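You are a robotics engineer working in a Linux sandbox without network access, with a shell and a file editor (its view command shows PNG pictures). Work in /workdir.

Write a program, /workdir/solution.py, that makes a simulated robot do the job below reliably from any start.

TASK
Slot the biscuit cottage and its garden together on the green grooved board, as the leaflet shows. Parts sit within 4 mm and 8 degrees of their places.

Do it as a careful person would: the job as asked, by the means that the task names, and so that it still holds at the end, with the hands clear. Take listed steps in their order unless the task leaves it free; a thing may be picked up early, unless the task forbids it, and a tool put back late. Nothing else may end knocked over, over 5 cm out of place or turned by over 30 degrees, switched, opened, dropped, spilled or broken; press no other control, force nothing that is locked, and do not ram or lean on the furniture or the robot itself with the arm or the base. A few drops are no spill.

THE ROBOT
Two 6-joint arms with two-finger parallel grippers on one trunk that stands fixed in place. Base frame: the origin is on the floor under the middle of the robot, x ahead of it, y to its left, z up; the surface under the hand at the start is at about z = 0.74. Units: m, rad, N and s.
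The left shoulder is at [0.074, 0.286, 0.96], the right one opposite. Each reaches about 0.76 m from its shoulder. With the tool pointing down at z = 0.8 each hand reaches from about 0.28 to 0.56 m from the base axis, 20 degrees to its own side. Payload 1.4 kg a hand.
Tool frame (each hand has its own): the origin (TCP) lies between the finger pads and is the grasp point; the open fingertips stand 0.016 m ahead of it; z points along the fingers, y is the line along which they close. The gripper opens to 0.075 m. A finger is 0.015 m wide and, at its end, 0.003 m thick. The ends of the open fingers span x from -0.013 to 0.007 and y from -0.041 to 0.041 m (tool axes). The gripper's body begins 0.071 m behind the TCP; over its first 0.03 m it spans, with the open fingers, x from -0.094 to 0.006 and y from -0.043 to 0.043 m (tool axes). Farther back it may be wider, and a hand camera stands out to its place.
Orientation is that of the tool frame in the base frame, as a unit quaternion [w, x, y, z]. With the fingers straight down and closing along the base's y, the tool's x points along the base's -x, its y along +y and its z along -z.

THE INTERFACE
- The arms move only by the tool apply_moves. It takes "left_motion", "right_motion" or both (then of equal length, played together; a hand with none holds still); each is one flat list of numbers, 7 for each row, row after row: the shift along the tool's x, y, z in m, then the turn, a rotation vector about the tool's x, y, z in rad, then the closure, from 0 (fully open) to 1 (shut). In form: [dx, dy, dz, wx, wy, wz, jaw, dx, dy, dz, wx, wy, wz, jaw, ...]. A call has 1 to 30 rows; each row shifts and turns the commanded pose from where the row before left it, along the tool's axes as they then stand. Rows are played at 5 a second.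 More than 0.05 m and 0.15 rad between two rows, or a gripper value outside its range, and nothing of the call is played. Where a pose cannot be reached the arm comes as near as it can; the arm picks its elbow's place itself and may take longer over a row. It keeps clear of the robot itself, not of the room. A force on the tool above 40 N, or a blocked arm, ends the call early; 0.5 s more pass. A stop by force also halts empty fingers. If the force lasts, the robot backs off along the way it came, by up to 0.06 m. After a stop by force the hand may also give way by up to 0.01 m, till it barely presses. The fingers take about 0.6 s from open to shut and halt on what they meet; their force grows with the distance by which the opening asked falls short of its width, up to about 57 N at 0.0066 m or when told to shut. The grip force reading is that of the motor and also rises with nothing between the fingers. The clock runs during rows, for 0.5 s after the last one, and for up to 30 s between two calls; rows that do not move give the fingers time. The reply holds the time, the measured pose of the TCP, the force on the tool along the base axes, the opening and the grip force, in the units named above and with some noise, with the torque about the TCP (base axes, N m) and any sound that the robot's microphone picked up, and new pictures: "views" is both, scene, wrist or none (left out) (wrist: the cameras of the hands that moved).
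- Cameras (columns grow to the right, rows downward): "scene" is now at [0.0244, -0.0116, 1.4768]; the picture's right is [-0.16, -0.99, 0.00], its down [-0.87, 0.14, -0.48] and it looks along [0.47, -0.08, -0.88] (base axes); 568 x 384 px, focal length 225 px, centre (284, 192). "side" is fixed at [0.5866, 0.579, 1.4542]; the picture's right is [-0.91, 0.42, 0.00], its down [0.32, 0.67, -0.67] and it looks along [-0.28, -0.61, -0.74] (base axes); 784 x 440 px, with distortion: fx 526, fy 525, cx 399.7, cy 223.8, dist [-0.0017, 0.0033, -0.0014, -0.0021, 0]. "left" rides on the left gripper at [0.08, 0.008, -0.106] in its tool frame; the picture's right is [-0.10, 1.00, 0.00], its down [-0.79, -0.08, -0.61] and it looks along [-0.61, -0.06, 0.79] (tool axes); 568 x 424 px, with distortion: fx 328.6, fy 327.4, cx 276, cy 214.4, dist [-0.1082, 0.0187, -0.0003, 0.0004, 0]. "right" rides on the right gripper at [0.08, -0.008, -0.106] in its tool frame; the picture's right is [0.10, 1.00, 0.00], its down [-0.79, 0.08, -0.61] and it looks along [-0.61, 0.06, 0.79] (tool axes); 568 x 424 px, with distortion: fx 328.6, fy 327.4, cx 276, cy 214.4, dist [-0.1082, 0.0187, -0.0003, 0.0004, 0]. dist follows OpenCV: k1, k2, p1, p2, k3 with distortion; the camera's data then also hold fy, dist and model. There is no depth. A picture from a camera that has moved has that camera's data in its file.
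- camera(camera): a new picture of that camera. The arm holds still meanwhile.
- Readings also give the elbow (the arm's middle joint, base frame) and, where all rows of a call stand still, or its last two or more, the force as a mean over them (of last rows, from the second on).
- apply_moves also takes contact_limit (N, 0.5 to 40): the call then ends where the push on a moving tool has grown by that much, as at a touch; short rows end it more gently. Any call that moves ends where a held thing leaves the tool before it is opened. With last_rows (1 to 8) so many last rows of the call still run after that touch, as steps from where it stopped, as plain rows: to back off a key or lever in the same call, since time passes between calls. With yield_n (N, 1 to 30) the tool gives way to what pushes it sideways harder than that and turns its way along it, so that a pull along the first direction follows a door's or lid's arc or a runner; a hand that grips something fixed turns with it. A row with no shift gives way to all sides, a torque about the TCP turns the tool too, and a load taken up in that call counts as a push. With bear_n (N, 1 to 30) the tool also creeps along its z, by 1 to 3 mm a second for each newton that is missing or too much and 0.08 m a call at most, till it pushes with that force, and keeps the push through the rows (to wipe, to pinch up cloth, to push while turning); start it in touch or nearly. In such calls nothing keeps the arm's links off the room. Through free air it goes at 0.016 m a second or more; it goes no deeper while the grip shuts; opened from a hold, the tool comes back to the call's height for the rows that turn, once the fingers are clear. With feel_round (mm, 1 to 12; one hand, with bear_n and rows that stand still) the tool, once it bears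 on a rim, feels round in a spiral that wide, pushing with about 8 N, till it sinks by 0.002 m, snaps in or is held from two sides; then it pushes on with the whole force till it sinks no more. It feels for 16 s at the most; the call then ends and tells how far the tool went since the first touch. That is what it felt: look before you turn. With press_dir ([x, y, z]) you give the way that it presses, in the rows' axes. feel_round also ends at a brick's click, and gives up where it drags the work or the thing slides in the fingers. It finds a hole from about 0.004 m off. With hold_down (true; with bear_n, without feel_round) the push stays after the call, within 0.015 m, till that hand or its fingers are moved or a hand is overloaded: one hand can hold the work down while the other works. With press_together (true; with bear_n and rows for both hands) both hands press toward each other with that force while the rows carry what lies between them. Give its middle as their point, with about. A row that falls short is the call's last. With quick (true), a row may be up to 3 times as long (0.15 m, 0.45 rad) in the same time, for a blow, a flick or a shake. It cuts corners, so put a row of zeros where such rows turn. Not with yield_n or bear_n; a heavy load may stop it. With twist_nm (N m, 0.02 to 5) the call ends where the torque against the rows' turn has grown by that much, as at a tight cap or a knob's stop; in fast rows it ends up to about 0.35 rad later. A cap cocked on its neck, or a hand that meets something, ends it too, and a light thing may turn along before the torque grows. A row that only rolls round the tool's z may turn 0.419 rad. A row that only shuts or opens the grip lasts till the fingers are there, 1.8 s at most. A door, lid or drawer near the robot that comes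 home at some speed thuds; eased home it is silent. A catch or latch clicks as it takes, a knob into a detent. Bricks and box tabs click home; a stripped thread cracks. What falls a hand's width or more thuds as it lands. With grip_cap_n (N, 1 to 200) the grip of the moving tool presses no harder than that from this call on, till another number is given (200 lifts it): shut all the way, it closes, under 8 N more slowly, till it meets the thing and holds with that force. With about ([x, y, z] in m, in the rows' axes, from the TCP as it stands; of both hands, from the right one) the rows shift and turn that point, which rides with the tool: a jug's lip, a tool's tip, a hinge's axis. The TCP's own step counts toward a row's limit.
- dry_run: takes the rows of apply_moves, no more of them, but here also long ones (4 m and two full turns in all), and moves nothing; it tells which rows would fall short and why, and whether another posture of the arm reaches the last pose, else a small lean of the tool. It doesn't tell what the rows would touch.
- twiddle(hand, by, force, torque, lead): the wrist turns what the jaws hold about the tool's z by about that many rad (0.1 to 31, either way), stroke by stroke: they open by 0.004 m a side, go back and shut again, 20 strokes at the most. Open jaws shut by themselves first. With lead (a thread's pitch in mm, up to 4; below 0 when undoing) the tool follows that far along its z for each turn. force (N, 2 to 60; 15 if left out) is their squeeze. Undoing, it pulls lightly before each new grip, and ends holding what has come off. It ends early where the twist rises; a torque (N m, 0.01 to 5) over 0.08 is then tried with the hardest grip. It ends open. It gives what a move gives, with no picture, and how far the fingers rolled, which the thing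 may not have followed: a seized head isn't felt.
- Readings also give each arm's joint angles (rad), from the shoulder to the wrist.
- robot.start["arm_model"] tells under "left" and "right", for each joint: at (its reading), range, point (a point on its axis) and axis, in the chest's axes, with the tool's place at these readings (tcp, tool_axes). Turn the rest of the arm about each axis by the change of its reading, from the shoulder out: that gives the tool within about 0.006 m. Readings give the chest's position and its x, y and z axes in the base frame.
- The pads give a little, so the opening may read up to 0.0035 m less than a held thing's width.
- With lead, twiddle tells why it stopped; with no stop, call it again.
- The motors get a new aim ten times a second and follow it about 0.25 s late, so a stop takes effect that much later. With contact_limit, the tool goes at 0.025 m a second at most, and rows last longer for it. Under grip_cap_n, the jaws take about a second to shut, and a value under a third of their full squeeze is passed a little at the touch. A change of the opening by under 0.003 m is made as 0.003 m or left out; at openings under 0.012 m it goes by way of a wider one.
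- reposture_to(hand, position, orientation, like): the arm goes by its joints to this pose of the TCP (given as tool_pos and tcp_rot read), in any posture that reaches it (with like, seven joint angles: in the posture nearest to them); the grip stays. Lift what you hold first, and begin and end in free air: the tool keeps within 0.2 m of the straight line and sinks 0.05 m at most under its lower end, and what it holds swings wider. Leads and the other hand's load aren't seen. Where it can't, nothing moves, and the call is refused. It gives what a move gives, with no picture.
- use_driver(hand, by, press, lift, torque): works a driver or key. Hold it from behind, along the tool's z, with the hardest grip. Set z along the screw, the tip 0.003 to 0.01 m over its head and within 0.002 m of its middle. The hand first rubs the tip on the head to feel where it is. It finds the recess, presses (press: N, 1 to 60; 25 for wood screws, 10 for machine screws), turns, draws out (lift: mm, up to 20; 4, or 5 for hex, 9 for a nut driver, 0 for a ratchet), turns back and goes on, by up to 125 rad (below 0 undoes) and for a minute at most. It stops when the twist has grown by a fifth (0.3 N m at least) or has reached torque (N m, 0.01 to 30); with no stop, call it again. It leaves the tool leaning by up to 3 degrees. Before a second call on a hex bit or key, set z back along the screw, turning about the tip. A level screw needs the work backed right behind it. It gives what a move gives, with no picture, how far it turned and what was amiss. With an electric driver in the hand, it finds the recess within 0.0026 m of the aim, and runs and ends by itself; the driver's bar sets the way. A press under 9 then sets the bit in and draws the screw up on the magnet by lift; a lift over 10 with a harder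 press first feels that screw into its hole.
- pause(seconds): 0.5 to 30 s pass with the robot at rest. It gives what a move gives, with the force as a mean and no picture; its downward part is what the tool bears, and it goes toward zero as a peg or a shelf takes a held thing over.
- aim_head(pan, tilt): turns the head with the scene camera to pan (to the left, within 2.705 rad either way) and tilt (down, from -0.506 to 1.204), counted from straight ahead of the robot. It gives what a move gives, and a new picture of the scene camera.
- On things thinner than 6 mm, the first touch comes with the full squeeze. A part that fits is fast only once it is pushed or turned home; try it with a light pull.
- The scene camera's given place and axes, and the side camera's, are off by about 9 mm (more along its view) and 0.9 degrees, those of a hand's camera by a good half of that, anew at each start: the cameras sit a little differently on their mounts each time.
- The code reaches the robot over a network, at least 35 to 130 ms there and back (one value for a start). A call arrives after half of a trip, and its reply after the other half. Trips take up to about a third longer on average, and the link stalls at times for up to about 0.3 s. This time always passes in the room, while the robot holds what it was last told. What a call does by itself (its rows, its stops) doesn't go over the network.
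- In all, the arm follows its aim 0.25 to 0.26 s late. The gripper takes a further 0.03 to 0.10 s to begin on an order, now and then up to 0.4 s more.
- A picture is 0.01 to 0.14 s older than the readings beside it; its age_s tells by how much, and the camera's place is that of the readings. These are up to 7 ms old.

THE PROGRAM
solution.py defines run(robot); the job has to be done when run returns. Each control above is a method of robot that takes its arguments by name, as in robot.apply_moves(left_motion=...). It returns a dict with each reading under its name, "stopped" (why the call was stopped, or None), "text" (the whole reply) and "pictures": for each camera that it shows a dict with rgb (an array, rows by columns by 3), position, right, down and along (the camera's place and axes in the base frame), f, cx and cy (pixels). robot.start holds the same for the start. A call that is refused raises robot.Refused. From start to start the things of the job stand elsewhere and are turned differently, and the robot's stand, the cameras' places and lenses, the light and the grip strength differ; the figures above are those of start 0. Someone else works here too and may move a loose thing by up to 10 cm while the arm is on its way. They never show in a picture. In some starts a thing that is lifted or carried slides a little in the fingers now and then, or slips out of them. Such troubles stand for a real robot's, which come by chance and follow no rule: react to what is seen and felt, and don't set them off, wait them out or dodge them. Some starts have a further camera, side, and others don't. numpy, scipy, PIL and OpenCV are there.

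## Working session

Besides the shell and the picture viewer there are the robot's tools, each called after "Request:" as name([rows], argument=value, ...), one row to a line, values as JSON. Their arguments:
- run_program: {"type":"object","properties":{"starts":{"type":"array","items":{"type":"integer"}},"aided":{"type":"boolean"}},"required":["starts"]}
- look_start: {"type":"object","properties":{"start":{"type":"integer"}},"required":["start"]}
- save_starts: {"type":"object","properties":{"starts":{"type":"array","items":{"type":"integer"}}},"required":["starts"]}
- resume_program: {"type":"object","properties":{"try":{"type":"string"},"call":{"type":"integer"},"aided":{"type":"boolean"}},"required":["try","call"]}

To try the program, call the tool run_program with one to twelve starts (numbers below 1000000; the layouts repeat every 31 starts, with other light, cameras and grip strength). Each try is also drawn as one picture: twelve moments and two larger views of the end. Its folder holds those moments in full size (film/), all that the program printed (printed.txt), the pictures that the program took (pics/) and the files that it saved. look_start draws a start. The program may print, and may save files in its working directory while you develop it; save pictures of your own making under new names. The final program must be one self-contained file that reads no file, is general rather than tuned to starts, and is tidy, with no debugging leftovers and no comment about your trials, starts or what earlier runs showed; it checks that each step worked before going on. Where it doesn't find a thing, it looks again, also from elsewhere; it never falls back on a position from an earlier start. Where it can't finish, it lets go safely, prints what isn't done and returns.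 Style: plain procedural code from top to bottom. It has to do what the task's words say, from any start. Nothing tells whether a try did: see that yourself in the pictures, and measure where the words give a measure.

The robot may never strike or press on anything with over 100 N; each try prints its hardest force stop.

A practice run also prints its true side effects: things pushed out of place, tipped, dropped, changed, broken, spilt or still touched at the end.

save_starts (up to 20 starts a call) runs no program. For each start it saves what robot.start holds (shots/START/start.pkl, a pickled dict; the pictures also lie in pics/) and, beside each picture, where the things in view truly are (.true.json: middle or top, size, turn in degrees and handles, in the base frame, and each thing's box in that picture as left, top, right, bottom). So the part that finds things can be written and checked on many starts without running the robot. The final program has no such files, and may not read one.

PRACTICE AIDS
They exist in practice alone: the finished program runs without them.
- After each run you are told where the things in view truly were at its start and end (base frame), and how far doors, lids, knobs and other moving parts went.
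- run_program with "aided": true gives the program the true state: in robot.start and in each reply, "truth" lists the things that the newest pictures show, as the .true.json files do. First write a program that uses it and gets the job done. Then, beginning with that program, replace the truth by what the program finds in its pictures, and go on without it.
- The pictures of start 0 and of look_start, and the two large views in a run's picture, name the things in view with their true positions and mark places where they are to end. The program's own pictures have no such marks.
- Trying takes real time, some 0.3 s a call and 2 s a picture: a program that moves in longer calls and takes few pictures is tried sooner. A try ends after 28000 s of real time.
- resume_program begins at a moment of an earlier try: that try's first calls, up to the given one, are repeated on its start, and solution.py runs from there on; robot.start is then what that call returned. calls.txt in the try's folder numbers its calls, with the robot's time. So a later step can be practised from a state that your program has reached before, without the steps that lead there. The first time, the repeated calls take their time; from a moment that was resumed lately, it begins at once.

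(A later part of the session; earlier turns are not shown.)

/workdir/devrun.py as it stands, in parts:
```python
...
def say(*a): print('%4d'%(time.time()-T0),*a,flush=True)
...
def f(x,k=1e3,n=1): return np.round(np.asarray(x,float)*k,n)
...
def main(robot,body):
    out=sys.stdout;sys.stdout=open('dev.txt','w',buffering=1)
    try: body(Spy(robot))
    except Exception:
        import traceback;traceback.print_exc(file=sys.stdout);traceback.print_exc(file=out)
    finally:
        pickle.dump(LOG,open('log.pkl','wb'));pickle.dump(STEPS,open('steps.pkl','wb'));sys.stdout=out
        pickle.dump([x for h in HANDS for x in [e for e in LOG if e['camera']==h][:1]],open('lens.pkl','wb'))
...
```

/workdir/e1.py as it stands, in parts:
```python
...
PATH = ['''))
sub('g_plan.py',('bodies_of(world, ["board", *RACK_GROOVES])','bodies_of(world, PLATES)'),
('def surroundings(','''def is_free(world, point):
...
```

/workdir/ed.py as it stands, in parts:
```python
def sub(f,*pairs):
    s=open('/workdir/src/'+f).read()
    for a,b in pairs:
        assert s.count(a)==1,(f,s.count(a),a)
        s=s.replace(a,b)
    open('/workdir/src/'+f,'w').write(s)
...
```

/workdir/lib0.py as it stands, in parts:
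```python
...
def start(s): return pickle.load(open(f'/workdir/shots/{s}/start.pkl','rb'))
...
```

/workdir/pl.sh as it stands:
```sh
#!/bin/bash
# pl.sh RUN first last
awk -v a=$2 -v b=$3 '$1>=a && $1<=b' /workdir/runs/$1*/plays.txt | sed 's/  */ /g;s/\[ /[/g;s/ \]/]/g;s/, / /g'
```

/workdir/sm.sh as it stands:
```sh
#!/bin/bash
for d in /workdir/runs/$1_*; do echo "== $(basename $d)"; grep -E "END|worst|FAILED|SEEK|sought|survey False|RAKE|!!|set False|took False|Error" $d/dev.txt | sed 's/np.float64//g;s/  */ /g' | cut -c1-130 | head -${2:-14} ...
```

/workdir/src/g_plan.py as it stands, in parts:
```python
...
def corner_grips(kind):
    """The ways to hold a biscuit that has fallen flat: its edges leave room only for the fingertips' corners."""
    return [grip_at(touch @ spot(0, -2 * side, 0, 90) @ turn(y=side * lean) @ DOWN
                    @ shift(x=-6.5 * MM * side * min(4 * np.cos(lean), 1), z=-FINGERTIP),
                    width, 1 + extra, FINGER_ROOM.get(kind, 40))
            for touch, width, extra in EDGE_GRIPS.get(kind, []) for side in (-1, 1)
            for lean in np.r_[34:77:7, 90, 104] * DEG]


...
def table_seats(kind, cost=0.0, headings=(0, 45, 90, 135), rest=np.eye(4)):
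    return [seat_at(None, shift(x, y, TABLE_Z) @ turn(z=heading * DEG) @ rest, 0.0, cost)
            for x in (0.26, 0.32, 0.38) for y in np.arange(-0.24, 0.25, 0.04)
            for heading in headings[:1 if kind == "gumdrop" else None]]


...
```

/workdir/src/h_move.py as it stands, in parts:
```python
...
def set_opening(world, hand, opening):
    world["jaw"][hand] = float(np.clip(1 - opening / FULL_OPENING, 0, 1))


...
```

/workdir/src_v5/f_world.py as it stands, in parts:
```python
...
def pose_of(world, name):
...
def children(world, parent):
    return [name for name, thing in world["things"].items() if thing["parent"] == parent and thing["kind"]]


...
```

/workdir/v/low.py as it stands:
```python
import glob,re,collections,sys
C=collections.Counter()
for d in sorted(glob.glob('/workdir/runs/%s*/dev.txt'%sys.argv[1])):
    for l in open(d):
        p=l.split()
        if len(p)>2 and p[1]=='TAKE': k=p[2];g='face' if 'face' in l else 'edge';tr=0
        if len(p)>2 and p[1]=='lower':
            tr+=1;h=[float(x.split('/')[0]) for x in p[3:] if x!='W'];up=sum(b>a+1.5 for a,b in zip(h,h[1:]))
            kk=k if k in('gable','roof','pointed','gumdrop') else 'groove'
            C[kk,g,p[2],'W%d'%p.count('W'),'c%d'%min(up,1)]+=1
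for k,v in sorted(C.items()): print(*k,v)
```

```bash
cd /workdir; cat > e2.py <<'E'
from ed import *
sub('g_plan.py',('np.r_[34:77:7, 90, 104]','np.r_[34:77:7, 90, 104, 118]'),
('for x in (0.26, 0.32, 0.38) for y in np.arange(-0.24, 0.25, 0.04)','for x in (0.26, 0.32, 0.38, 0.46) for y in np.arange(-0.3, 0.31, 0.05)'))
E
python e2.py
cat > sol_drop.py <<'E'
import sys; sys.path.insert(0,'/workdir')
import devrun,core
from core import *
def run(robot):
    rng=np.random.default_rng(int(abs(robot.start['left_tool_pos'][0]+robot.start['right_tool_pos'][1])*1e5))
    todo=[str(rng.choice(['cleft tree','wall','gable','roof','toadstool','frog','gate','fence','fence','pointed tree']))]
    play0=core.play
    def play(w,h,aims,step=.03,**k):
        held=children(w,h)
        if held and step==0.048 and w['things'][held[0]]['kind'] in todo and len(aims)>4:
            todo.remove(w['things'][held[0]]['kind']);play0(w,h,aims[:int(len(aims)*rng.uniform(.25,.9))+1],step)
            devrun.say('DROP',held,devrun.f(pose_of(w,held[0])[:3,3],n=0));set_opening(w,h,w['reading'][h+'_grip_width']+.006);play0(w,h,[],grip_cap_n=200);play0(w,h,[w['aim'][h]]*3)
            w['reading'][h+'_grip_width']=0.0
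            return False
        return play0(w,h,aims,step,**k)
    core.play=play
    devrun.main(robot,core.run)
E
cp sol_drop.py solution.py; sed -i 's/END|worst|FAILED/END|DROP|worst|FAILED/' sm.sh; OMP_NUM_THREADS=1 timeout 500 python fake.py 3 2>&1 | grep -E "BUILT|Error|error|line |LIMIT" | cut -c1-100 | tail -22
```

```text
  15   line True 84.0/0.0/-0 79.0/0.0/-0
BUILT pointed tree True
  17   line True 72.0/0.0/-0 67.0/0.0/-0
  19   line True 72.0/0.0/-0 67.0/0.0/-0
BUILT gable True
  20   line True 25.0/0.0/-0 20.0/0.0/0
  29   line True 25.0/0.0/-0 20.0/0.0/-0
BUILT roof True
  31   line True 21.0/0.0/0 16.0/0.0/0
BUILT toadstool True
  33   line True 21.0/0.0/0 16.0/0.0/0
BUILT frog True
  36   line True 22.0/0.0/0 17.0/0.0/0
  41   line True 22.0/0.0/0 17.0/0.0/0
BUILT gumdrop True
  44   line True 21.0/0.0/0 16.0/0.0/0
BUILT gate True
 142   line True 21.0/0.0/0 16.0/0.0/0
 147   line True 21.0/0.0/0 16.0/0.0/0
 151   line True 21.0/0.0/0 16.0/0.0/0
 155   line True 21.0/0.0/0 16.0/0.0/0
BUILT fence True
```

Request:
run_program(starts=[94,95,96,97,98,99,100,101], aided=true)

```text
start 94: the program ran to its end; ended at 1445 s after 832 calls; force stops 0; side effects: cot fence1 broken; picture: runs/039_start94/film.png
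truly, at the start (base frame, m): grooved board middle [0.421, 0.026, 0.747], turned 5.0 degrees; wall biscuit middle [0.493, 0.27, 0.778], turned -102.0 degrees; wall biscuit middle [0.452, 0.279, 0.778], turned -102.0 degrees; gable biscuit middle [0.575, 0.253, 0.807], turned -102.0 degrees; gable biscuit middle [0.534, 0.262, 0.807], turned -102.0 degrees; cleft tree biscuit middle [0.509, -0.353, 0.784], turned -93.0 degrees; pointed tree biscuit middle [0.558, -0.264, 0.793], turned -93.0 degrees; frog biscuit middle [0.513, -0.262, 0.775], turned -93.0 degrees; toadstool biscuit middle [0.464, -0.351, 0.772], turned -93.0 degrees; fence biscuit middle [0.419, -0.349, 0.767], turned -93.0 degrees; fence biscuit middle [0.423, -0.257, 0.767], turned -93.0 degrees; fence biscuit middle [0.374, -0.347, 0.767], turned -93.0 degrees; fence biscuit middle [0.378, -0.255, 0.767], turned -93.0 degrees; gate biscuit middle [0.468, -0.259, 0.771], turned -93.0 degrees; roof biscuit middle [0.359, 0.244, 0.744], turned -85.0 degrees; roof biscuit middle [0.263, 0.27, 0.744], turned -91.0 degrees
truly, at the end (base frame, m): grooved board middle [0.423, 0.026, 0.747], turned 5.0 degrees; wall biscuit middle [0.412, 0.06, 0.775], turned -85.0 degrees; wall biscuit middle [0.34, 0.053, 0.775], turned -85.0 degrees; gable biscuit middle [0.373, 0.091, 0.804], turned -175.0 degrees; gable biscuit middle [0.379, 0.022, 0.804], turned -175.0 degrees; cleft tree biscuit middle [0.5, 0.088, 0.781], turned -175.0 degrees; pointed tree biscuit middle [0.501, 0.088, 0.79], turned -86.0 degrees; frog biscuit middle [0.488, -0.004, 0.772], turned 5.0 degrees; toadstool biscuit middle [0.343, -0.034, 0.769], turned 5.0 degrees; fence biscuit middle [0.297, -0.025, 0.764], turned 95.0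 degrees; fence biscuit middle [0.504, -0.059, 0.764], turned -175.0 degrees; fence biscuit middle [0.36, -0.072, 0.764], turned -175.0 degrees; fence biscuit middle [0.559, -0.002, 0.764], turned -85.0 degrees; gate biscuit middle [0.432, -0.066, 0.768], turned -175.0 degrees; roof biscuit middle [0.414, 0.06, 0.824], turned -85.0 degrees; roof biscuit middle [0.338, 0.053, 0.824], turned 95.0 degrees

start 95: the program ran to its end; ended at 326 s after 150 calls; force stops 0; side effects: none; picture: runs/039_start95/film.png
truly, at the start (base frame, m): grooved board middle [0.424, -0.014, 0.747], turned -94.0 degrees; wall biscuit middle [0.487, 0.223, 0.778], turned -89.0 degrees; wall biscuit middle [0.445, 0.223, 0.778], turned -89.0 degrees; gable biscuit middle [0.571, 0.225, 0.807], turned -89.0 degrees; gable biscuit middle [0.529, 0.224, 0.807], turned -89.0 degrees; cleft tree biscuit middle [0.515, -0.322, 0.784], turned -89.0 degrees; pointed tree biscuit middle [0.558, -0.229, 0.793], turned -89.0 degrees; frog biscuit middle [0.513, -0.23, 0.775], turned -89.0 degrees; toadstool biscuit middle [0.47, -0.323, 0.772], turned -89.0 degrees; fence biscuit middle [0.425, -0.324, 0.767], turned -89.0 degrees; fence biscuit middle [0.423, -0.232, 0.767], turned -89.0 degrees; fence biscuit middle [0.38, -0.325, 0.767], turned -89.0 degrees; fence biscuit middle [0.378, -0.233, 0.767], turned -89.0 degrees; gate biscuit middle [0.468, -0.231, 0.771], turned -89.0 degrees; roof biscuit middle [0.366, 0.224, 0.744], turned -100.0 degrees; roof biscuit middle [0.252, 0.252, 0.744], turned -93.0 degrees
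truly, at the end (base frame, m): grooved board middle [0.424, -0.014, 0.747], turned -94.0 degrees; wall biscuit middle [0.464, 0.065, 0.775], turned 176.0 degrees; wall biscuit middle [0.459, -0.007, 0.775], turned 176.0 degrees; gable biscuit middle [0.57, 0.225, 0.807], turned -89.0 degrees; gable biscuit middle [0.528, 0.224, 0.807], turned -89.0 degrees; cleft tree biscuit middle [0.473, -0.099, 0.781], turned -94.0 degrees; pointed tree biscuit middle [0.447, -0.164, 0.754], turned -144.0 degrees; frog biscuit middle [0.513, -0.23, 0.775], turned -89.0 degrees; toadstool biscuit middle [0.47, -0.323, 0.772], turned -89.0 degrees; fence biscuit middle [0.425, -0.324, 0.767], turned -89.0 degrees; fence biscuit middle [0.423, -0.232, 0.767], turned -89.0 degrees; fence biscuit middle [0.38, -0.325, 0.767], turned -89.0 degrees; fence biscuit middle [0.378, -0.233, 0.767], turned -89.0 degrees; gate biscuit middle [0.468, -0.232, 0.771], turned -89.0 degrees; roof biscuit middle [0.366, 0.224, 0.744], turned -100.0 degrees; roof biscuit middle [0.252, 0.252, 0.744], turned -93.0 degrees

start 96: the program ran to its end; ended at 613 s after 254 calls; force stops 0; side effects: none; picture: runs/039_start96/film.png
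truly, at the start (base frame, m): grooved board middle [0.361, -0.009, 0.747], turned -13.0 degrees; wall biscuit middle [0.448, 0.263, 0.778], turned -90.0 degrees; wall biscuit middle [0.406, 0.263, 0.778], turned -90.0 degrees; gable biscuit middle [0.532, 0.264, 0.807], turned -90.0 degrees; gable biscuit middle [0.49, 0.264, 0.807], turned -90.0 degrees; cleft tree biscuit middle [0.46, -0.336, 0.784], turned -90.0 degrees; pointed tree biscuit middle [0.505, -0.244, 0.793], turned -90.0 degrees; frog biscuit middle [0.46, -0.244, 0.775], turned -90.0 degrees; toadstool biscuit middle [0.415, -0.336, 0.772], turned -90.0 degrees; fence biscuit middle [0.37, -0.336, 0.767], turned -90.0 degrees; fence biscuit middle [0.37, -0.244, 0.767], turned -90.0 degrees; fence biscuit middle [0.325, -0.336, 0.767], turned -90.0 degrees; fence biscuit middle [0.325, -0.244, 0.767], turned -90.0 degrees; gate biscuit middle [0.415, -0.244, 0.771], turned -90.0 degrees; roof biscuit middle [0.324, 0.278, 0.744], turned -83.0 degrees; roof biscuit middle [0.216, 0.29, 0.744], turned -85.0 degrees
truly, at the end (base frame, m): grooved board middle [0.361, -0.009, 0.747], turned -13.0 degrees; wall biscuit middle [0.357, 0.027, 0.775], turned -103.0 degrees; wall biscuit middle [0.289, 0.042, 0.775], turned -103.0 degrees; gable biscuit middle [0.532, 0.264, 0.807], turned -90.0 degrees; gable biscuit middle [0.375, 0.018, 0.79], turned 9.0 degrees; cleft tree biscuit middle [0.453, 0.026, 0.781], turned -13.0 degrees; pointed tree biscuit middle [0.453, 0.026, 0.79], turned -103.0 degrees; frog biscuit middle [0.46, -0.244, 0.775], turned -90.0 degrees; toadstool biscuit middle [0.415, -0.336, 0.772], turned -90.0 degrees; fence biscuit middle [0.37, -0.336, 0.767], turned -90.0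 degrees; fence biscuit middle [0.37, -0.244, 0.767], turned -90.0 degrees; fence biscuit middle [0.325, -0.336, 0.767], turned -90.0 degrees; fence biscuit middle [0.325, -0.244, 0.767], turned -90.0 degrees; gate biscuit middle [0.415, -0.244, 0.771], turned -90.0 degrees; roof biscuit middle [0.324, 0.278, 0.744], turned -83.0 degrees; roof biscuit middle [0.216, 0.29, 0.744], turned -85.0 degrees

start 97: the program ran to its end; ended at 1139 s after 531 calls; force stops 0; side effects: none; picture: runs/039_start97/film.png
truly, at the start (base frame, m): grooved board middle [0.517, -0.008, 0.747], turned -91.0 degrees; wall biscuit middle [0.599, 0.257, 0.778], turned -94.0 degrees; wall biscuit middle [0.557, 0.26, 0.778], turned -94.0 degrees; gable biscuit middle [0.683, 0.251, 0.807], turned -94.0 degrees; gable biscuit middle [0.641, 0.254, 0.807], turned -94.0 degrees; cleft tree biscuit middle [0.564, -0.339, 0.784], turned -80.0 degrees; pointed tree biscuit middle [0.592, -0.24, 0.793], turned -80.0 degrees; frog biscuit middle [0.548, -0.248, 0.775], turned -80.0 degrees; toadstool biscuit middle [0.519, -0.346, 0.772], turned -80.0 degrees; fence biscuit middle [0.475, -0.354, 0.767], turned -80.0 degrees; fence biscuit middle [0.459, -0.263, 0.767], turned -80.0 degrees; fence biscuit middle [0.431, -0.362, 0.767], turned -80.0 degrees; fence biscuit middle [0.415, -0.271, 0.767], turned -80.0 degrees; gate biscuit middle [0.503, -0.256, 0.771], turned -80.0 degrees; roof biscuit middle [0.469, 0.242, 0.744], turned -83.0 degrees; roof biscuit middle [0.377, 0.213, 0.744], turned -92.0 degrees
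truly, at the end (base frame, m): grooved board middle [0.517, -0.008, 0.747], turned -91.0 degrees; wall biscuit middle [0.553, 0.073, 0.775], turned 179.0 degrees; wall biscuit middle [0.552, 0.001, 0.775], turned 179.0 degrees; gable biscuit middle [0.588, 0.037, 0.804], turned -90.0 degrees; gable biscuit middle [0.518, 0.038, 0.804], turned -90.0 degrees; cleft tree biscuit middle [0.571, -0.09, 0.781], turned -91.0 degrees; pointed tree biscuit middle [0.571, -0.09, 0.79], turned -1.0 degrees; frog biscuit middle [0.547, -0.248, 0.775], turned -80.0 degrees; toadstool biscuit middle [0.473, 0.113, 0.767], turned -89.0 degrees; fence biscuit middle [0.474, -0.354, 0.767], turned -80.0 degrees; fence biscuit middle [0.458, -0.264, 0.767], turned -80.0 degrees; fence biscuit middle [0.43, -0.362, 0.767], turned -80.0 degrees; fence biscuit middle [0.414, -0.271, 0.767], turned -80.0 degrees; gate biscuit middle [0.502, -0.256, 0.771], turned -80.0 degrees; roof biscuit middle [0.553, 0.075, 0.824], turned 179.0 degrees; roof biscuit middle [0.552, -0.001, 0.824], turned 179.0 degrees

start 98: the program ran to its end; ended at 1685 s after 905 calls; force stops 0; side effects: none; picture: runs/039_start98/film.png
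truly, at the start (base frame, m): grooved board middle [0.374, -0.005, 0.747], turned -86.0 degrees; wall biscuit middle [0.429, 0.265, 0.778], turned -82.0 degrees; wall biscuit middle [0.388, 0.259, 0.778], turned -82.0 degrees; gable biscuit middle [0.513, 0.276, 0.807], turned -82.0 degrees; gable biscuit middle [0.471, 0.27, 0.807], turned -82.0 degrees; cleft tree biscuit middle [0.481, -0.346, 0.784], turned -94.0 degrees; pointed tree biscuit middle [0.533, -0.258, 0.793], turned -94.0 degrees; frog biscuit middle [0.488, -0.254, 0.775], turned -94.0 degrees; toadstool biscuit middle [0.437, -0.343, 0.772], turned -94.0 degrees; fence biscuit middle [0.392, -0.34, 0.767], turned -94.0 degrees; fence biscuit middle [0.398, -0.248, 0.767], turned -94.0 degrees; fence biscuit middle [0.347, -0.337, 0.767], turned -94.0 degrees; fence biscuit middle [0.353, -0.245, 0.767], turned -94.0 degrees; gate biscuit middle [0.443, -0.251, 0.771], turned -94.0 degrees; roof biscuit middle [0.309, 0.233, 0.744], turned -99.0 degrees; roof biscuit middle [0.223, 0.228, 0.744], turned -87.0 degrees
truly, at the end (base frame, m): grooved board middle [0.374, -0.006, 0.747], turned -86.0 degrees; wall biscuit middle [0.408, 0.005, 0.775], turned -176.0 degrees; wall biscuit middle [0.403, 0.077, 0.775], turned -176.0 degrees; gable biscuit middle [0.441, 0.044, 0.804], turned -86.0 degrees; gable biscuit middle [0.371, 0.038, 0.804], turned -85.0 degrees; cleft tree biscuit middle [0.435, -0.083, 0.781], turned -86.0 degrees; pointed tree biscuit middle [0.435, -0.083, 0.79], turned 4.0 degrees; frog biscuit middle [0.344, -0.071, 0.772], turned -86.0 degrees; toadstool biscuit middle [0.314, 0.075, 0.769], turned 94.0 degrees; fence biscuit middle [0.277, 0.059, 0.764], turned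 -86.0 degrees; fence biscuit middle [0.288, -0.085, 0.764], turned -86.0 degrees; fence biscuit middle [0.324, 0.123, 0.764], turned 5.0 degrees; fence biscuit middle [0.345, -0.14, 0.764], turned 4.0 degrees; gate biscuit middle [0.283, -0.013, 0.768], turned 94.0 degrees; roof biscuit middle [0.409, 0.003, 0.824], turned -175.0 degrees; roof biscuit middle [0.403, 0.079, 0.824], turned -175.0 degrees

start 99: the program ran to its end; ended at 777 s after 403 calls; force stops 0; side effects: none; picture: runs/039_start99/film.png
truly, at the start (base frame, m): grooved board middle [0.387, -0.078, 0.747], turned 95.0 degrees; wall biscuit middle [0.543, 0.194, 0.778], turned -92.0 degrees; wall biscuit middle [0.501, 0.195, 0.778], turned -92.0 degrees; gable biscuit middle [0.627, 0.191, 0.807], turned -92.0 degrees; gable biscuit middle [0.585, 0.192, 0.807], turned -92.0 degrees; cleft tree biscuit middle [0.553, -0.415, 0.784], turned -97.0 degrees; pointed tree biscuit middle [0.608, -0.329, 0.793], turned -97.0 degrees; frog biscuit middle [0.564, -0.323, 0.775], turned -97.0 degrees; toadstool biscuit middle [0.508, -0.41, 0.772], turned -97.0 degrees; fence biscuit middle [0.464, -0.405, 0.767], turned -97.0 degrees; fence biscuit middle [0.474, -0.313, 0.767], turned -97.0 degrees; fence biscuit middle [0.419, -0.399, 0.767], turned -97.0 degrees; fence biscuit middle [0.429, -0.308, 0.767], turned -97.0 degrees; gate biscuit middle [0.519, -0.318, 0.771], turned -97.0 degrees; roof biscuit middle [0.412, 0.216, 0.744], turned -83.0 degrees; roof biscuit middle [0.319, 0.239, 0.744], turned -89.0 degrees
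truly, at the end (base frame, m): grooved board middle [0.387, -0.078, 0.747], turned 95.0 degrees; wall biscuit middle [0.354, -0.09, 0.775], turned -175.0 degrees; wall biscuit middle [0.36, -0.162, 0.775], turned -175.0 degrees; gable biscuit middle [0.392, -0.123, 0.804], turned -85.0 degrees; gable biscuit middle [0.322, -0.129, 0.804], turned -85.0 degrees; cleft tree biscuit middle [0.325, -0.002, 0.781], turned -85.0 degrees; pointed tree biscuit middle [0.325, -0.002, 0.79], turned 6.0 degrees; frog biscuit middle [0.564, -0.323, 0.775], turned -97.0 degrees; toadstool biscuit middle [0.508, -0.41, 0.772], turned -97.0 degrees; fence biscuit middle [0.464, -0.405, 0.767], turned -97.0 degrees; fence biscuit middle [0.474, -0.314, 0.767], turned -97.0 degrees; fence biscuit middle [0.419, -0.399, 0.767], turned -97.0 degrees; fence biscuit middle [0.429, -0.308, 0.767], turned -97.0 degrees; gate biscuit middle [0.519, -0.319, 0.771], turned -97.0 degrees; roof biscuit middle [0.396, -0.032, 0.756], turned -167.0 degrees; roof biscuit middle [0.361, -0.164, 0.824], turned -175.0 degrees

start 100: the program ran to its end; ended at 1166 s after 673 calls; force stops 0; side effects: none; picture: runs/039_start100/film.png
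truly, at the start (base frame, m): grooved board middle [0.467, -0.034, 0.747], turned -86.0 degrees; wall biscuit middle [0.538, 0.221, 0.778], turned -84.0 degrees; wall biscuit middle [0.496, 0.217, 0.778], turned -84.0 degrees; gable biscuit middle [0.622, 0.23, 0.807], turned -84.0 degrees; gable biscuit middle [0.58, 0.225, 0.807], turned -84.0 degrees; cleft tree biscuit middle [0.583, -0.357, 0.784], turned -82.0 degrees; pointed tree biscuit middle [0.616, -0.26, 0.793], turned -82.0 degrees; frog biscuit middle [0.571, -0.266, 0.775], turned -82.0 degrees; toadstool biscuit middle [0.539, -0.363, 0.772], turned -82.0 degrees; fence biscuit middle [0.494, -0.369, 0.767], turned -82.0 degrees; fence biscuit middle [0.482, -0.278, 0.767], turned -82.0 degrees; fence biscuit middle [0.45, -0.375, 0.767], turned -82.0 degrees; fence biscuit middle [0.438, -0.284, 0.767], turned -82.0 degrees; gate biscuit middle [0.527, -0.272, 0.771], turned -82.0 degrees; roof biscuit middle [0.414, 0.269, 0.744], turned -81.0 degrees; roof biscuit middle [0.322, 0.199, 0.744], turned -81.0 degrees
truly, at the end (base frame, m): grooved board middle [0.467, -0.034, 0.747], turned -86.0 degrees; wall biscuit middle [0.498, 0.049, 0.775], turned -176.0 degrees; wall biscuit middle [0.502, -0.023, 0.775], turned -176.0 degrees; gable biscuit middle [0.465, 0.011, 0.804], turned -86.0 degrees; gable biscuit middle [0.535, 0.015, 0.804], turned -86.0 degrees; cleft tree biscuit middle [0.527, -0.112, 0.781], turned -86.0 degrees; pointed tree biscuit middle [0.527, -0.111, 0.79], turned 3.0 degrees; frog biscuit middle [0.436, -0.097, 0.772], turned -87.0 degrees; toadstool biscuit middle [0.409, 0.048, 0.769], turned -86.0 degrees; fence biscuit middle [0.42, 0.096, 0.764], turned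 4.0 degrees; fence biscuit middle [0.38, -0.111, 0.764], turned -87.0 degrees; fence biscuit middle [0.436, -0.168, 0.764], turned -176.0 degrees; fence biscuit middle [0.371, 0.033, 0.764], turned -87.0 degrees; gate biscuit middle [0.375, -0.039, 0.768], turned -86.0 degrees; roof biscuit middle [0.497, 0.051, 0.824], turned 4.0 degrees; roof biscuit middle [0.503, -0.025, 0.824], turned -176.0 degrees

start 101: the program ran to its end; ended at 1410 s after 675 calls; force stops 0; side effects: none; picture: runs/039_start101/film.png
truly, at the start (base frame, m): grooved board middle [0.489, -0.138, 0.747], turned -90.0 degrees; wall biscuit middle [0.582, 0.132, 0.778], turned -92.0 degrees; wall biscuit middle [0.54, 0.133, 0.778], turned -92.0 degrees; gable biscuit middle [0.666, 0.129, 0.807], turned -92.0 degrees; gable biscuit middle [0.624, 0.131, 0.807], turned -92.0 degrees; cleft tree biscuit middle [0.609, -0.449, 0.784], turned -92.0 degrees; pointed tree biscuit middle [0.657, -0.358, 0.793], turned -92.0 degrees; frog biscuit middle [0.612, -0.357, 0.775], turned -92.0 degrees; toadstool biscuit middle [0.564, -0.447, 0.772], turned -92.0 degrees; fence biscuit middle [0.519, -0.446, 0.767], turned -92.0 degrees; fence biscuit middle [0.522, -0.354, 0.767], turned -92.0 degrees; fence biscuit middle [0.474, -0.444, 0.767], turned -92.0 degrees; fence biscuit middle [0.478, -0.352, 0.767], turned -92.0 degrees; gate biscuit middle [0.567, -0.355, 0.771], turned -92.0 degrees; roof biscuit middle [0.463, 0.124, 0.744], turned -92.0 degrees; roof biscuit middle [0.379, 0.171, 0.744], turned -85.0 degrees
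truly, at the end (base frame, m): grooved board middle [0.49, -0.138, 0.747], turned -90.0 degrees; wall biscuit middle [0.526, -0.058, 0.775], turned 180.0 degrees; wall biscuit middle [0.525, -0.13, 0.775], turned 0.0 degrees; gable biscuit middle [0.561, -0.094, 0.804], turned -90.0 degrees; gable biscuit middle [0.491, -0.093, 0.804], turned -90.0 degrees; cleft tree biscuit middle [0.544, -0.22, 0.781], turned -90.0 degrees; pointed tree biscuit middle [0.545, -0.22, 0.79], turned 0.0 degrees; frog biscuit middle [0.454, -0.2, 0.772], turned -90.0 degrees; toadstool biscuit middle [0.438, -0.052, 0.769], turned -90.0 degrees; fence biscuit middle [0.518, -0.446, 0.767], turned -92.0 degrees; fence biscuit middle [0.521, -0.354, 0.767], turned -92.0 degrees; fence biscuit middle [0.473, -0.445, 0.767], turned -92.0 degrees; fence biscuit middle [0.398, -0.066, 0.764], turned -90.0 degrees; gate biscuit middle [0.398, -0.138, 0.768], turned -90.0 degrees; roof biscuit middle [0.526, -0.056, 0.824], turned 0.0 degrees; roof biscuit middle [0.526, -0.132, 0.824], turned 180.0 degrees
```

```bash
cd /workdir; ./sm.sh 039 16 | cut -c1-110; python v/low.py 039 | paste - - - -
```

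```text
== 039_start100
 234 DROP ['wall 1'] [517. 73. 832.]
 237 set False wall 1 misfit [90.7 30.7] pre call 91 t 222.4
 238 SEEK wall 1 [517. 73. 833.] call 92
 258 sought True wall 1 [491. 122. 747.]
1447 END t 1165.8 cpu 146 open {}
1447 worst (((1.3601454283724281), (0.26706009572916317)), 'roof 1')
== 039_start101
 886 took False 0.0363 0.0 call 443
1059 DROP ['fence 1'] [402. -70. 864.]
1061 set False fence 1 misfit [117.7 0.6] pre call 528 t 891.2
1062 SEEK fence 1 [401. -73. 860.] call 529
1480 sought True fence 1 [394. -73. 761.]
1498 FAILED fence
1508 END t 1409.8 cpu 185 open {'fence': 4}
1509 worst (((190.20006311211048), (88.5937700516224)), 'fence 4')
== 039_start94
 63 SEEK board [419. 18. 740.] call 6
 80 sought True board [420. 18. 740.]
 167 DROP ['cleft tree 8'] [540. -3. 814.]
 169 set False cleft tree 8 misfit [116.4 17.6] pre call 57 t 152.2
 170 SEEK cleft tree 8 [539. -1. 814.] call 58
 197 sought True cleft tree 8 [506. -23. 755.]
 785 !! call 372 apply_moves stopped in row 13 (left hand): the held thing left the tool; the commanded pose i
 785 set False roof 2 misfit [93.8 0.4] pre call 372 t 665.9
 786 SEEK roof 2 [332. 42. 915.] call 373
 812 sought True roof 2 [267. 38. 751.]
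1206 set False gumdrop 2 misfit [18.7 0.7] pre 8.8/5.0/1 call 556 t 963.5
1487 !! call 680 apply_moves stopped in row 2 (right hand): the held thing left the tool; the commanded pose i
1498 !! call 688 apply_moves stopped in row 3 (right hand): the held thing left the tool; the commanded pose i
1803 !! call 824 apply_moves None ['left hand out of reach, approached as far as the arm can: row 24 (row 24: 
1826 END t 1445.2 cpu 185 open {}
1826 worst (((2.0375605736966445), (1.4001378709182184)), 'fence 4')
== 039_start95
 320 DROP ['pointed tree 9'] [ 523. -188. 827.]
 322 set False pointed tree 9 misfit [127.8 51.2] pre call 141 t 289.4
 323 SEEK pointed tree 9 [ 524. -188. 830.] call 142
 343 sought True pointed tree 9 [ 479. -204. 759.]
 353 FAILED pointed tree
 361 END t 326.5 cpu 54 open {'pointed tree': 1, 'gable': 2, 'roof': 2, 'toadstool': 1, 'frog': 1, 'gumdrop': 
 361 worst (((442.5618451841443), (0.011751502476453311)), 'gumdrop 1')
== 039_start96
 408 DROP ['gable 3'] [459. 147. 826.]
 410 set False gable 3 misfit [163. 65.2] pre call 183 t 366.8
 411 SEEK gable 3 [460. 148. 826.] call 184
 636 sought False gable 3 [400. 0. 0.]
 636 FAILED gable
 643 END t 613.3 cpu 104 open {'gable': 2, 'roof': 2, 'toadstool': 1, 'frog': 1, 'gumdrop': 2, 'gate': 1, 'fen
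 643 worst (((748.155898431175), (12.156687237894143)), 'gable 3')
== 039_start97
 671 DROP ['toadstool 6'] [478. 84. 830.]
 674 set False toadstool 6 misfit [85.1 0.3] pre call 352 t 578.9
 716 SEEK toadstool 6 [471. 77. 745.] call 369
1160 sought False toadstool 6 [400. 0. 0.]
1160 FAILED toadstool
1170 END t 1139.0 cpu 141 open {'toadstool': 1, 'frog': 1, 'gumdrop': 2, 'gate': 1, 'fence': 4}
1170 worst (((752.6748252279983), (89.0677188012237)), 'toadstool 6')
== 039_start98
 587 RAKE roof 2 [219.7 223.9 740. ] [-0. -0. 94.1] way [1. 0.07] 80.0 call 296
 989 !! call 491 apply_moves stopped in row 3 (right hand): the held thing left the tool; the commanded pose i
1083 set False gate 5 misfit [14.8 0.6] pre call 523 t 874.1
1196 set False gate 5 misfit [23.7 0.2] pre 12.0/0.7/0 call 551 t 948.6
1358 DROP ['fence 4'] [ 396. -148. 853.]
1361 set False fence 4 misfit [117.8 10.2] pre call 605 t 1070.2
1361 SEEK fence 4 [ 396. -148. 852.] call 606
1377 sought True fence 4 [ 406. -160. 742.]
1774 set False fence 1 misfit [21.4 21.1] pre call 726 t 1368.0
1859 set False fence 1 misfit [18.6 13.8] pre 4.9/0.8/1 3.1/7.7/1 call 761 t 1421.8
2182 END t 1685.5 cpu 346 open {}
2182 worst (((0.778286708430759), (0.18803366125827017)), 'gumdrop 2')
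== 039_start99
 151 DROP ['cleft tree 8'] [ 535. -274. 835.]
 154 set False cleft tree 8 misfit [358.1 8.7] pre call 53 t 144.5
 154 SEEK cleft tree 8 [ 535. -276. 835.] call 54
 169 sought True cleft tree 8 [ 546. -242. 746.]
 841 !! call 394 apply_moves stopped in row 15 (left hand): the held thing left the tool; the commanded pose i
 841 set False roof 1 misfit [96. 9.6] pre call 394 t 738.2
 841 SEEK roof 1 [366. -55. 907.] call 395
 859 sought True roof 1 [391. -35. 751.]
 874 FAILED roof
 884 END t 777.1 cpu 109 open {'roof': 1, 'toadstool': 1, 'frog': 1, 'gumdrop': 2, 'gate': 1, 'fence': 4}
 884 worst (((344.59645733032556), (11.876274793069474)), 'frog 7')
gable edge True W0 c0 11	gable edge True W1 c1 1	groove edge False W0 c0 9	groove edge True W0 c0 50
groove face False W0 c0 5	groove face True W0 c0 5	gumdrop edge True W0 c0 9	gumdrop edge True W1 c1 1
pointed edge True W0 c0 6	pointed edge True W1 c1 1	roof edge True W0 c0 10	roof edge True W0 c1 1
```

```bash
cd /workdir; grep -B9 "call 372 apply" runs/039_start94/dev.txt | grep -E "TAKE|squeezed|took" | cut -c1-150; grep -B14 "call 394 apply" runs/039_start99/dev.txt | grep -E "TAKE|squeezed|took" | cut -c1-150; grep -E "TAKE (roof|fence)" runs/039_start94/dev.txt | cut -c1-120; ./pl.sh 039_start94 672 692 | awk '{print $1,$2,$4,$6,$7,$8,$(NF-5),$(NF-4),$(NF-3),$(NF-2),$(NF-1),$NF}'; grep -E "^ *(67[5-9]|68[0-9])\b" runs/039_start94/calls.txt | cut -c1-200
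```

```text
 761    squeezed 56.8 7.6
 763  took True 0.0568 7.9 call 369
 812 TAKE roof 1 left edge+0 at [-0.  0. 16.] tilt 0 cost 0.0 to board [-10.  36.] call 381
 828    squeezed 56.6 11.1
 831  took True 0.0566 10.9 call 392
 686 TAKE roof 1 left edge-42 at [-10.   0.  16.] tilt 0 cost 1.4 to board [-10.  36.] call 332
 746 TAKE roof 2 left edge+0 at [-0.  0. 16.] tilt 0 cost 0.0 to board [-80.  36.] call 360
 813 TAKE roof 2 left edge-21 at [-5.  0. 17.] tilt 0 cost 0.3 to board [-80.  36.] call 379
1372 TAKE fence 1 right face-49 at [-17.   0.  30.] tilt 0 cost 2.3 to board [132. -40.] call 630
1469 TAKE fence 4 right face-42 at [ 0.  0. 30.] tilt 0 cost 1.6 to board [-132.  -40.] call 670
1657 TAKE fence 2 right edge+14 at [ 0.  1. 37.] tilt 0 cost 0.4 to board [-72. -92.] call 749
1731 TAKE fence 3 right edge+0 at [-0. -0. 31.] tilt 0 cost 0.1 to board [ 72. -92.] call 786
672 r 1172.8 [418.3 -339.6 832.1] F [0.6 -0.1 0.6] 23.5 0.0
674 r 1174.0 [416.5 -344. 829.] F [-0.3 0.5 0.4] 23.5 0.0
675 r 1176.0 [419. -344.8 799.3] F [0.0 -0.1 0.7] 23.5 0.0
676 r 1177.0 [417.2 -344.4 798.2] F [0.7 0.2 0.2] 23.5 0.0
677 r 1178.4 [418.2 -343.8 782.1] F [3.6 0.6 0.1] 23.5 0.1
678 r 1179.4 [417.2 -344.7 780.8] F [0.1 0.1 1.1] 23.5 0.1
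679 r 1181.0 [416.6 -345.6 780.] F [1.6 0.5 0.4] 13.6 0.1
680 r 1182.7 [415.8 -344.9 779.2] F [-1.4 -0.3 0.8] 6.6 0.0
681 r 1184.3 [416.2 -345.1 778.8] F [0.0 0.0 -0.7] 14.5 0.0
682 r 1185.7 [416.3 -345.2 778.9] F [-1.5 0.5 -0.7] 6.8 0.0
683 r 1187.3 [416.5 -345.4 779.1] F [-1.2 -1.0 0.0] 13.9 0.1
684 r 1188.9 [416.7 -345. 779.5] F [-1.5 -1.1 -0.6] 6.4 3.2
685 r 1190.4 [416.8 -345.2 779.5] F [-1.0 -0.1 0.4] 14.3 0.1
686 r 1192.0 [416.9 -344.9 779.6] F [-0.4 -0.2 0.5] 6.8 0.0
687 r 1193.6 [416.9 -345. 779.6] F [-1.1 -0.1 0.3] 13.9 0.0
688 r 1194.8 [417. -345.2 779.6] F [0.8 1.1 -0.5] 4.6 47.4
689 r 1196.4 [415. -345.1 797.4] F [-0.8 -0.1 -0.9] 4.2 44.7
690 l 1200.7 [319.2 336.2 1143.] F [0.4 -1.2 -0.5] 75.0 0.0
692 r 1211.6 [297.9 -20.6 800.2] F [-0.1 -0.4 0.9] 4.2 44.5
675 1176.0 s apply_moves
676 1177.0 s apply_moves
677 1178.4 s apply_moves
678 1179.4 s apply_moves
679 1181.0 s apply_moves
680 1182.7 s apply_moves
681 1184.3 s apply_moves
682 1185.7 s apply_moves
683 1187.3 s apply_moves
684 1188.9 s apply_moves
685 1190.4 s apply_moves
686 1192.0 s apply_moves
687 1193.6 s apply_moves
688 1194.8 s apply_moves
689 1196.4 s apply_moves
```

```bash
cd /workdir; for d in runs/03[579]*; do awk -v D=${d##*/} '/TAKE/{t=$3" "$5" "$6" "$7} /squeezed/{ if (t~/face/) printf "%s %s: %s %s | ", D,t,$3,$4}' $d/dev.txt; done | sed 's/_start/_/g;s/ at//g' | fold -w 200
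```

```text
035_42 fence right face-42: 7.8 6.4 | 035_43 wall left face-28: 7.8 5.4 | 035_52 gate right face+0: 6.7 4.3 | 035_52 fence right face+0: 6.1 5.7 | 035_59 gate right face+0: 6.6 5.3 | 035_59 fence righ
t face+0: 6.6 5.3 | 037_31 gable left face+0: 7.8 8.3 | 037_31 fence right face+0: 7.8 10.4 | 037_50 fence left face-49: 6.8 5.8 | 037_50 fence right face-28: 7.8 6.4 | 037_50 fence right face-42: 6.2
 3.7 | 037_50 fence right face-42: 7.8 6.4 | 037_74 fence left face-49: 6.0 44.1 | 037_74 fence right face-28: 7.2 5.8 | 037_80 fence right face-42: 7.8 7.5 | 037_87 wall right face-42: 6.7 4.4 | 037_
91 fence right face-42: 6.6 5.9 | 039_100 fence right face-42: 7.9 5.7 | 039_94 fence right face-49: 4.6 41.4 | 039_94 fence right face-42: 4.6 47.4 | 039_98 gate right face+0: 4.7 40.8 | 039_98 fence
```

```bash
cd /workdir && ls && wc -l src/*.py && cat ed.py && cat sol_dev.py && cat sol_drop.py && cat sm.sh
```

```text
__pycache__
armcal.pkl
armcal.py
armcal2.py
boardba.py
boardfit.py
brief.py
core.py
core_old.py
dev2.py
dev3.py
devlib.py
devrun.py
devw.py
e1.py
e2.py
ed.py
fake.py
fing0.py
kin.py
kinfit.py
layout.json
lib0.py
pics
pl.sh
plantest.py
rackba.py
reach0.py
rect0.py
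rect1.py
res.py
runs
shots
sm.sh
sol_dev.py
sol_drop.py
solution.py
src
src_old
src_v1
src_v2
src_v3
src_v4
src_v5
start0
t.py
t2.py
v
    59 src/a_head.py
   152 src/b_solids.py
    73 src/c_shapes.py
    84 src/d_arm.py
   169 src/e_vision.py
   201 src/f_world.py
   289 src/g_plan.py
   176 src/h_move.py
   280 src/i_look.py
   413 src/j_job.py
    95 src/k_run.py
  1991 total
def sub(f,*pairs):
    s=open('/workdir/src/'+f).read()
    for a,b in pairs:
        assert s.count(a)==1,(f,s.count(a),a)
        s=s.replace(a,b)
    open('/workdir/src/'+f,'w').write(s)
def redo(f,start,end,new):
    s=open('/workdir/src/'+f).read();a=s.index(start);b=s.index(end,a+1) if end else len(s)
    open('/workdir/src/'+f,'w').write(s[:a]+new+s[b:])
import sys; sys.path.insert(0,'/workdir')
import devrun,core
def run(robot): devrun.main(robot,core.run)
import sys; sys.path.insert(0,'/workdir')
import devrun,core
from core import *
def run(robot):
    rng=np.random.default_rng(int(abs(robot.start['left_tool_pos'][0]+robot.start['right_tool_pos'][1])*1e5))
    todo=[str(rng.choice(['cleft tree','wall','gable','roof','toadstool','frog','gate','fence','fence','pointed tree']))]
    play0=core.play
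    def play(w,h,aims,step=.03,**k):
        held=children(w,h)
        if held and step==0.048 and w['things'][held[0]]['kind'] in todo and len(aims)>4:
            todo.remove(w['things'][held[0]]['kind']);play0(w,h,aims[:int(len(aims)*rng.uniform(.25,.9))+1],step)
            devrun.say('DROP',held,devrun.f(pose_of(w,held[0])[:3,3],n=0));set_opening(w,h,w['reading'][h+'_grip_width']+.006);play0(w,h,[],grip_cap_n=200);play0(w,h,[w['aim'][h]]*3)
            w['reading'][h+'_grip_width']=0.0
            return False
        return play0(w,h,aims,step,**k)
    core.play=play
    devrun.main(robot,core.run)
#!/bin/bash
for d in /workdir/runs/$1_*; do echo "== $(basename $d)"; grep -E "END|DROP|worst|FAILED|SEEK|sought|survey False|RAKE|!!|set False|took False|Error" $d/dev.txt | sed 's/np.float64//g;s/  */ /g' | cut -c1-130 | head -${2:-14}; done
```

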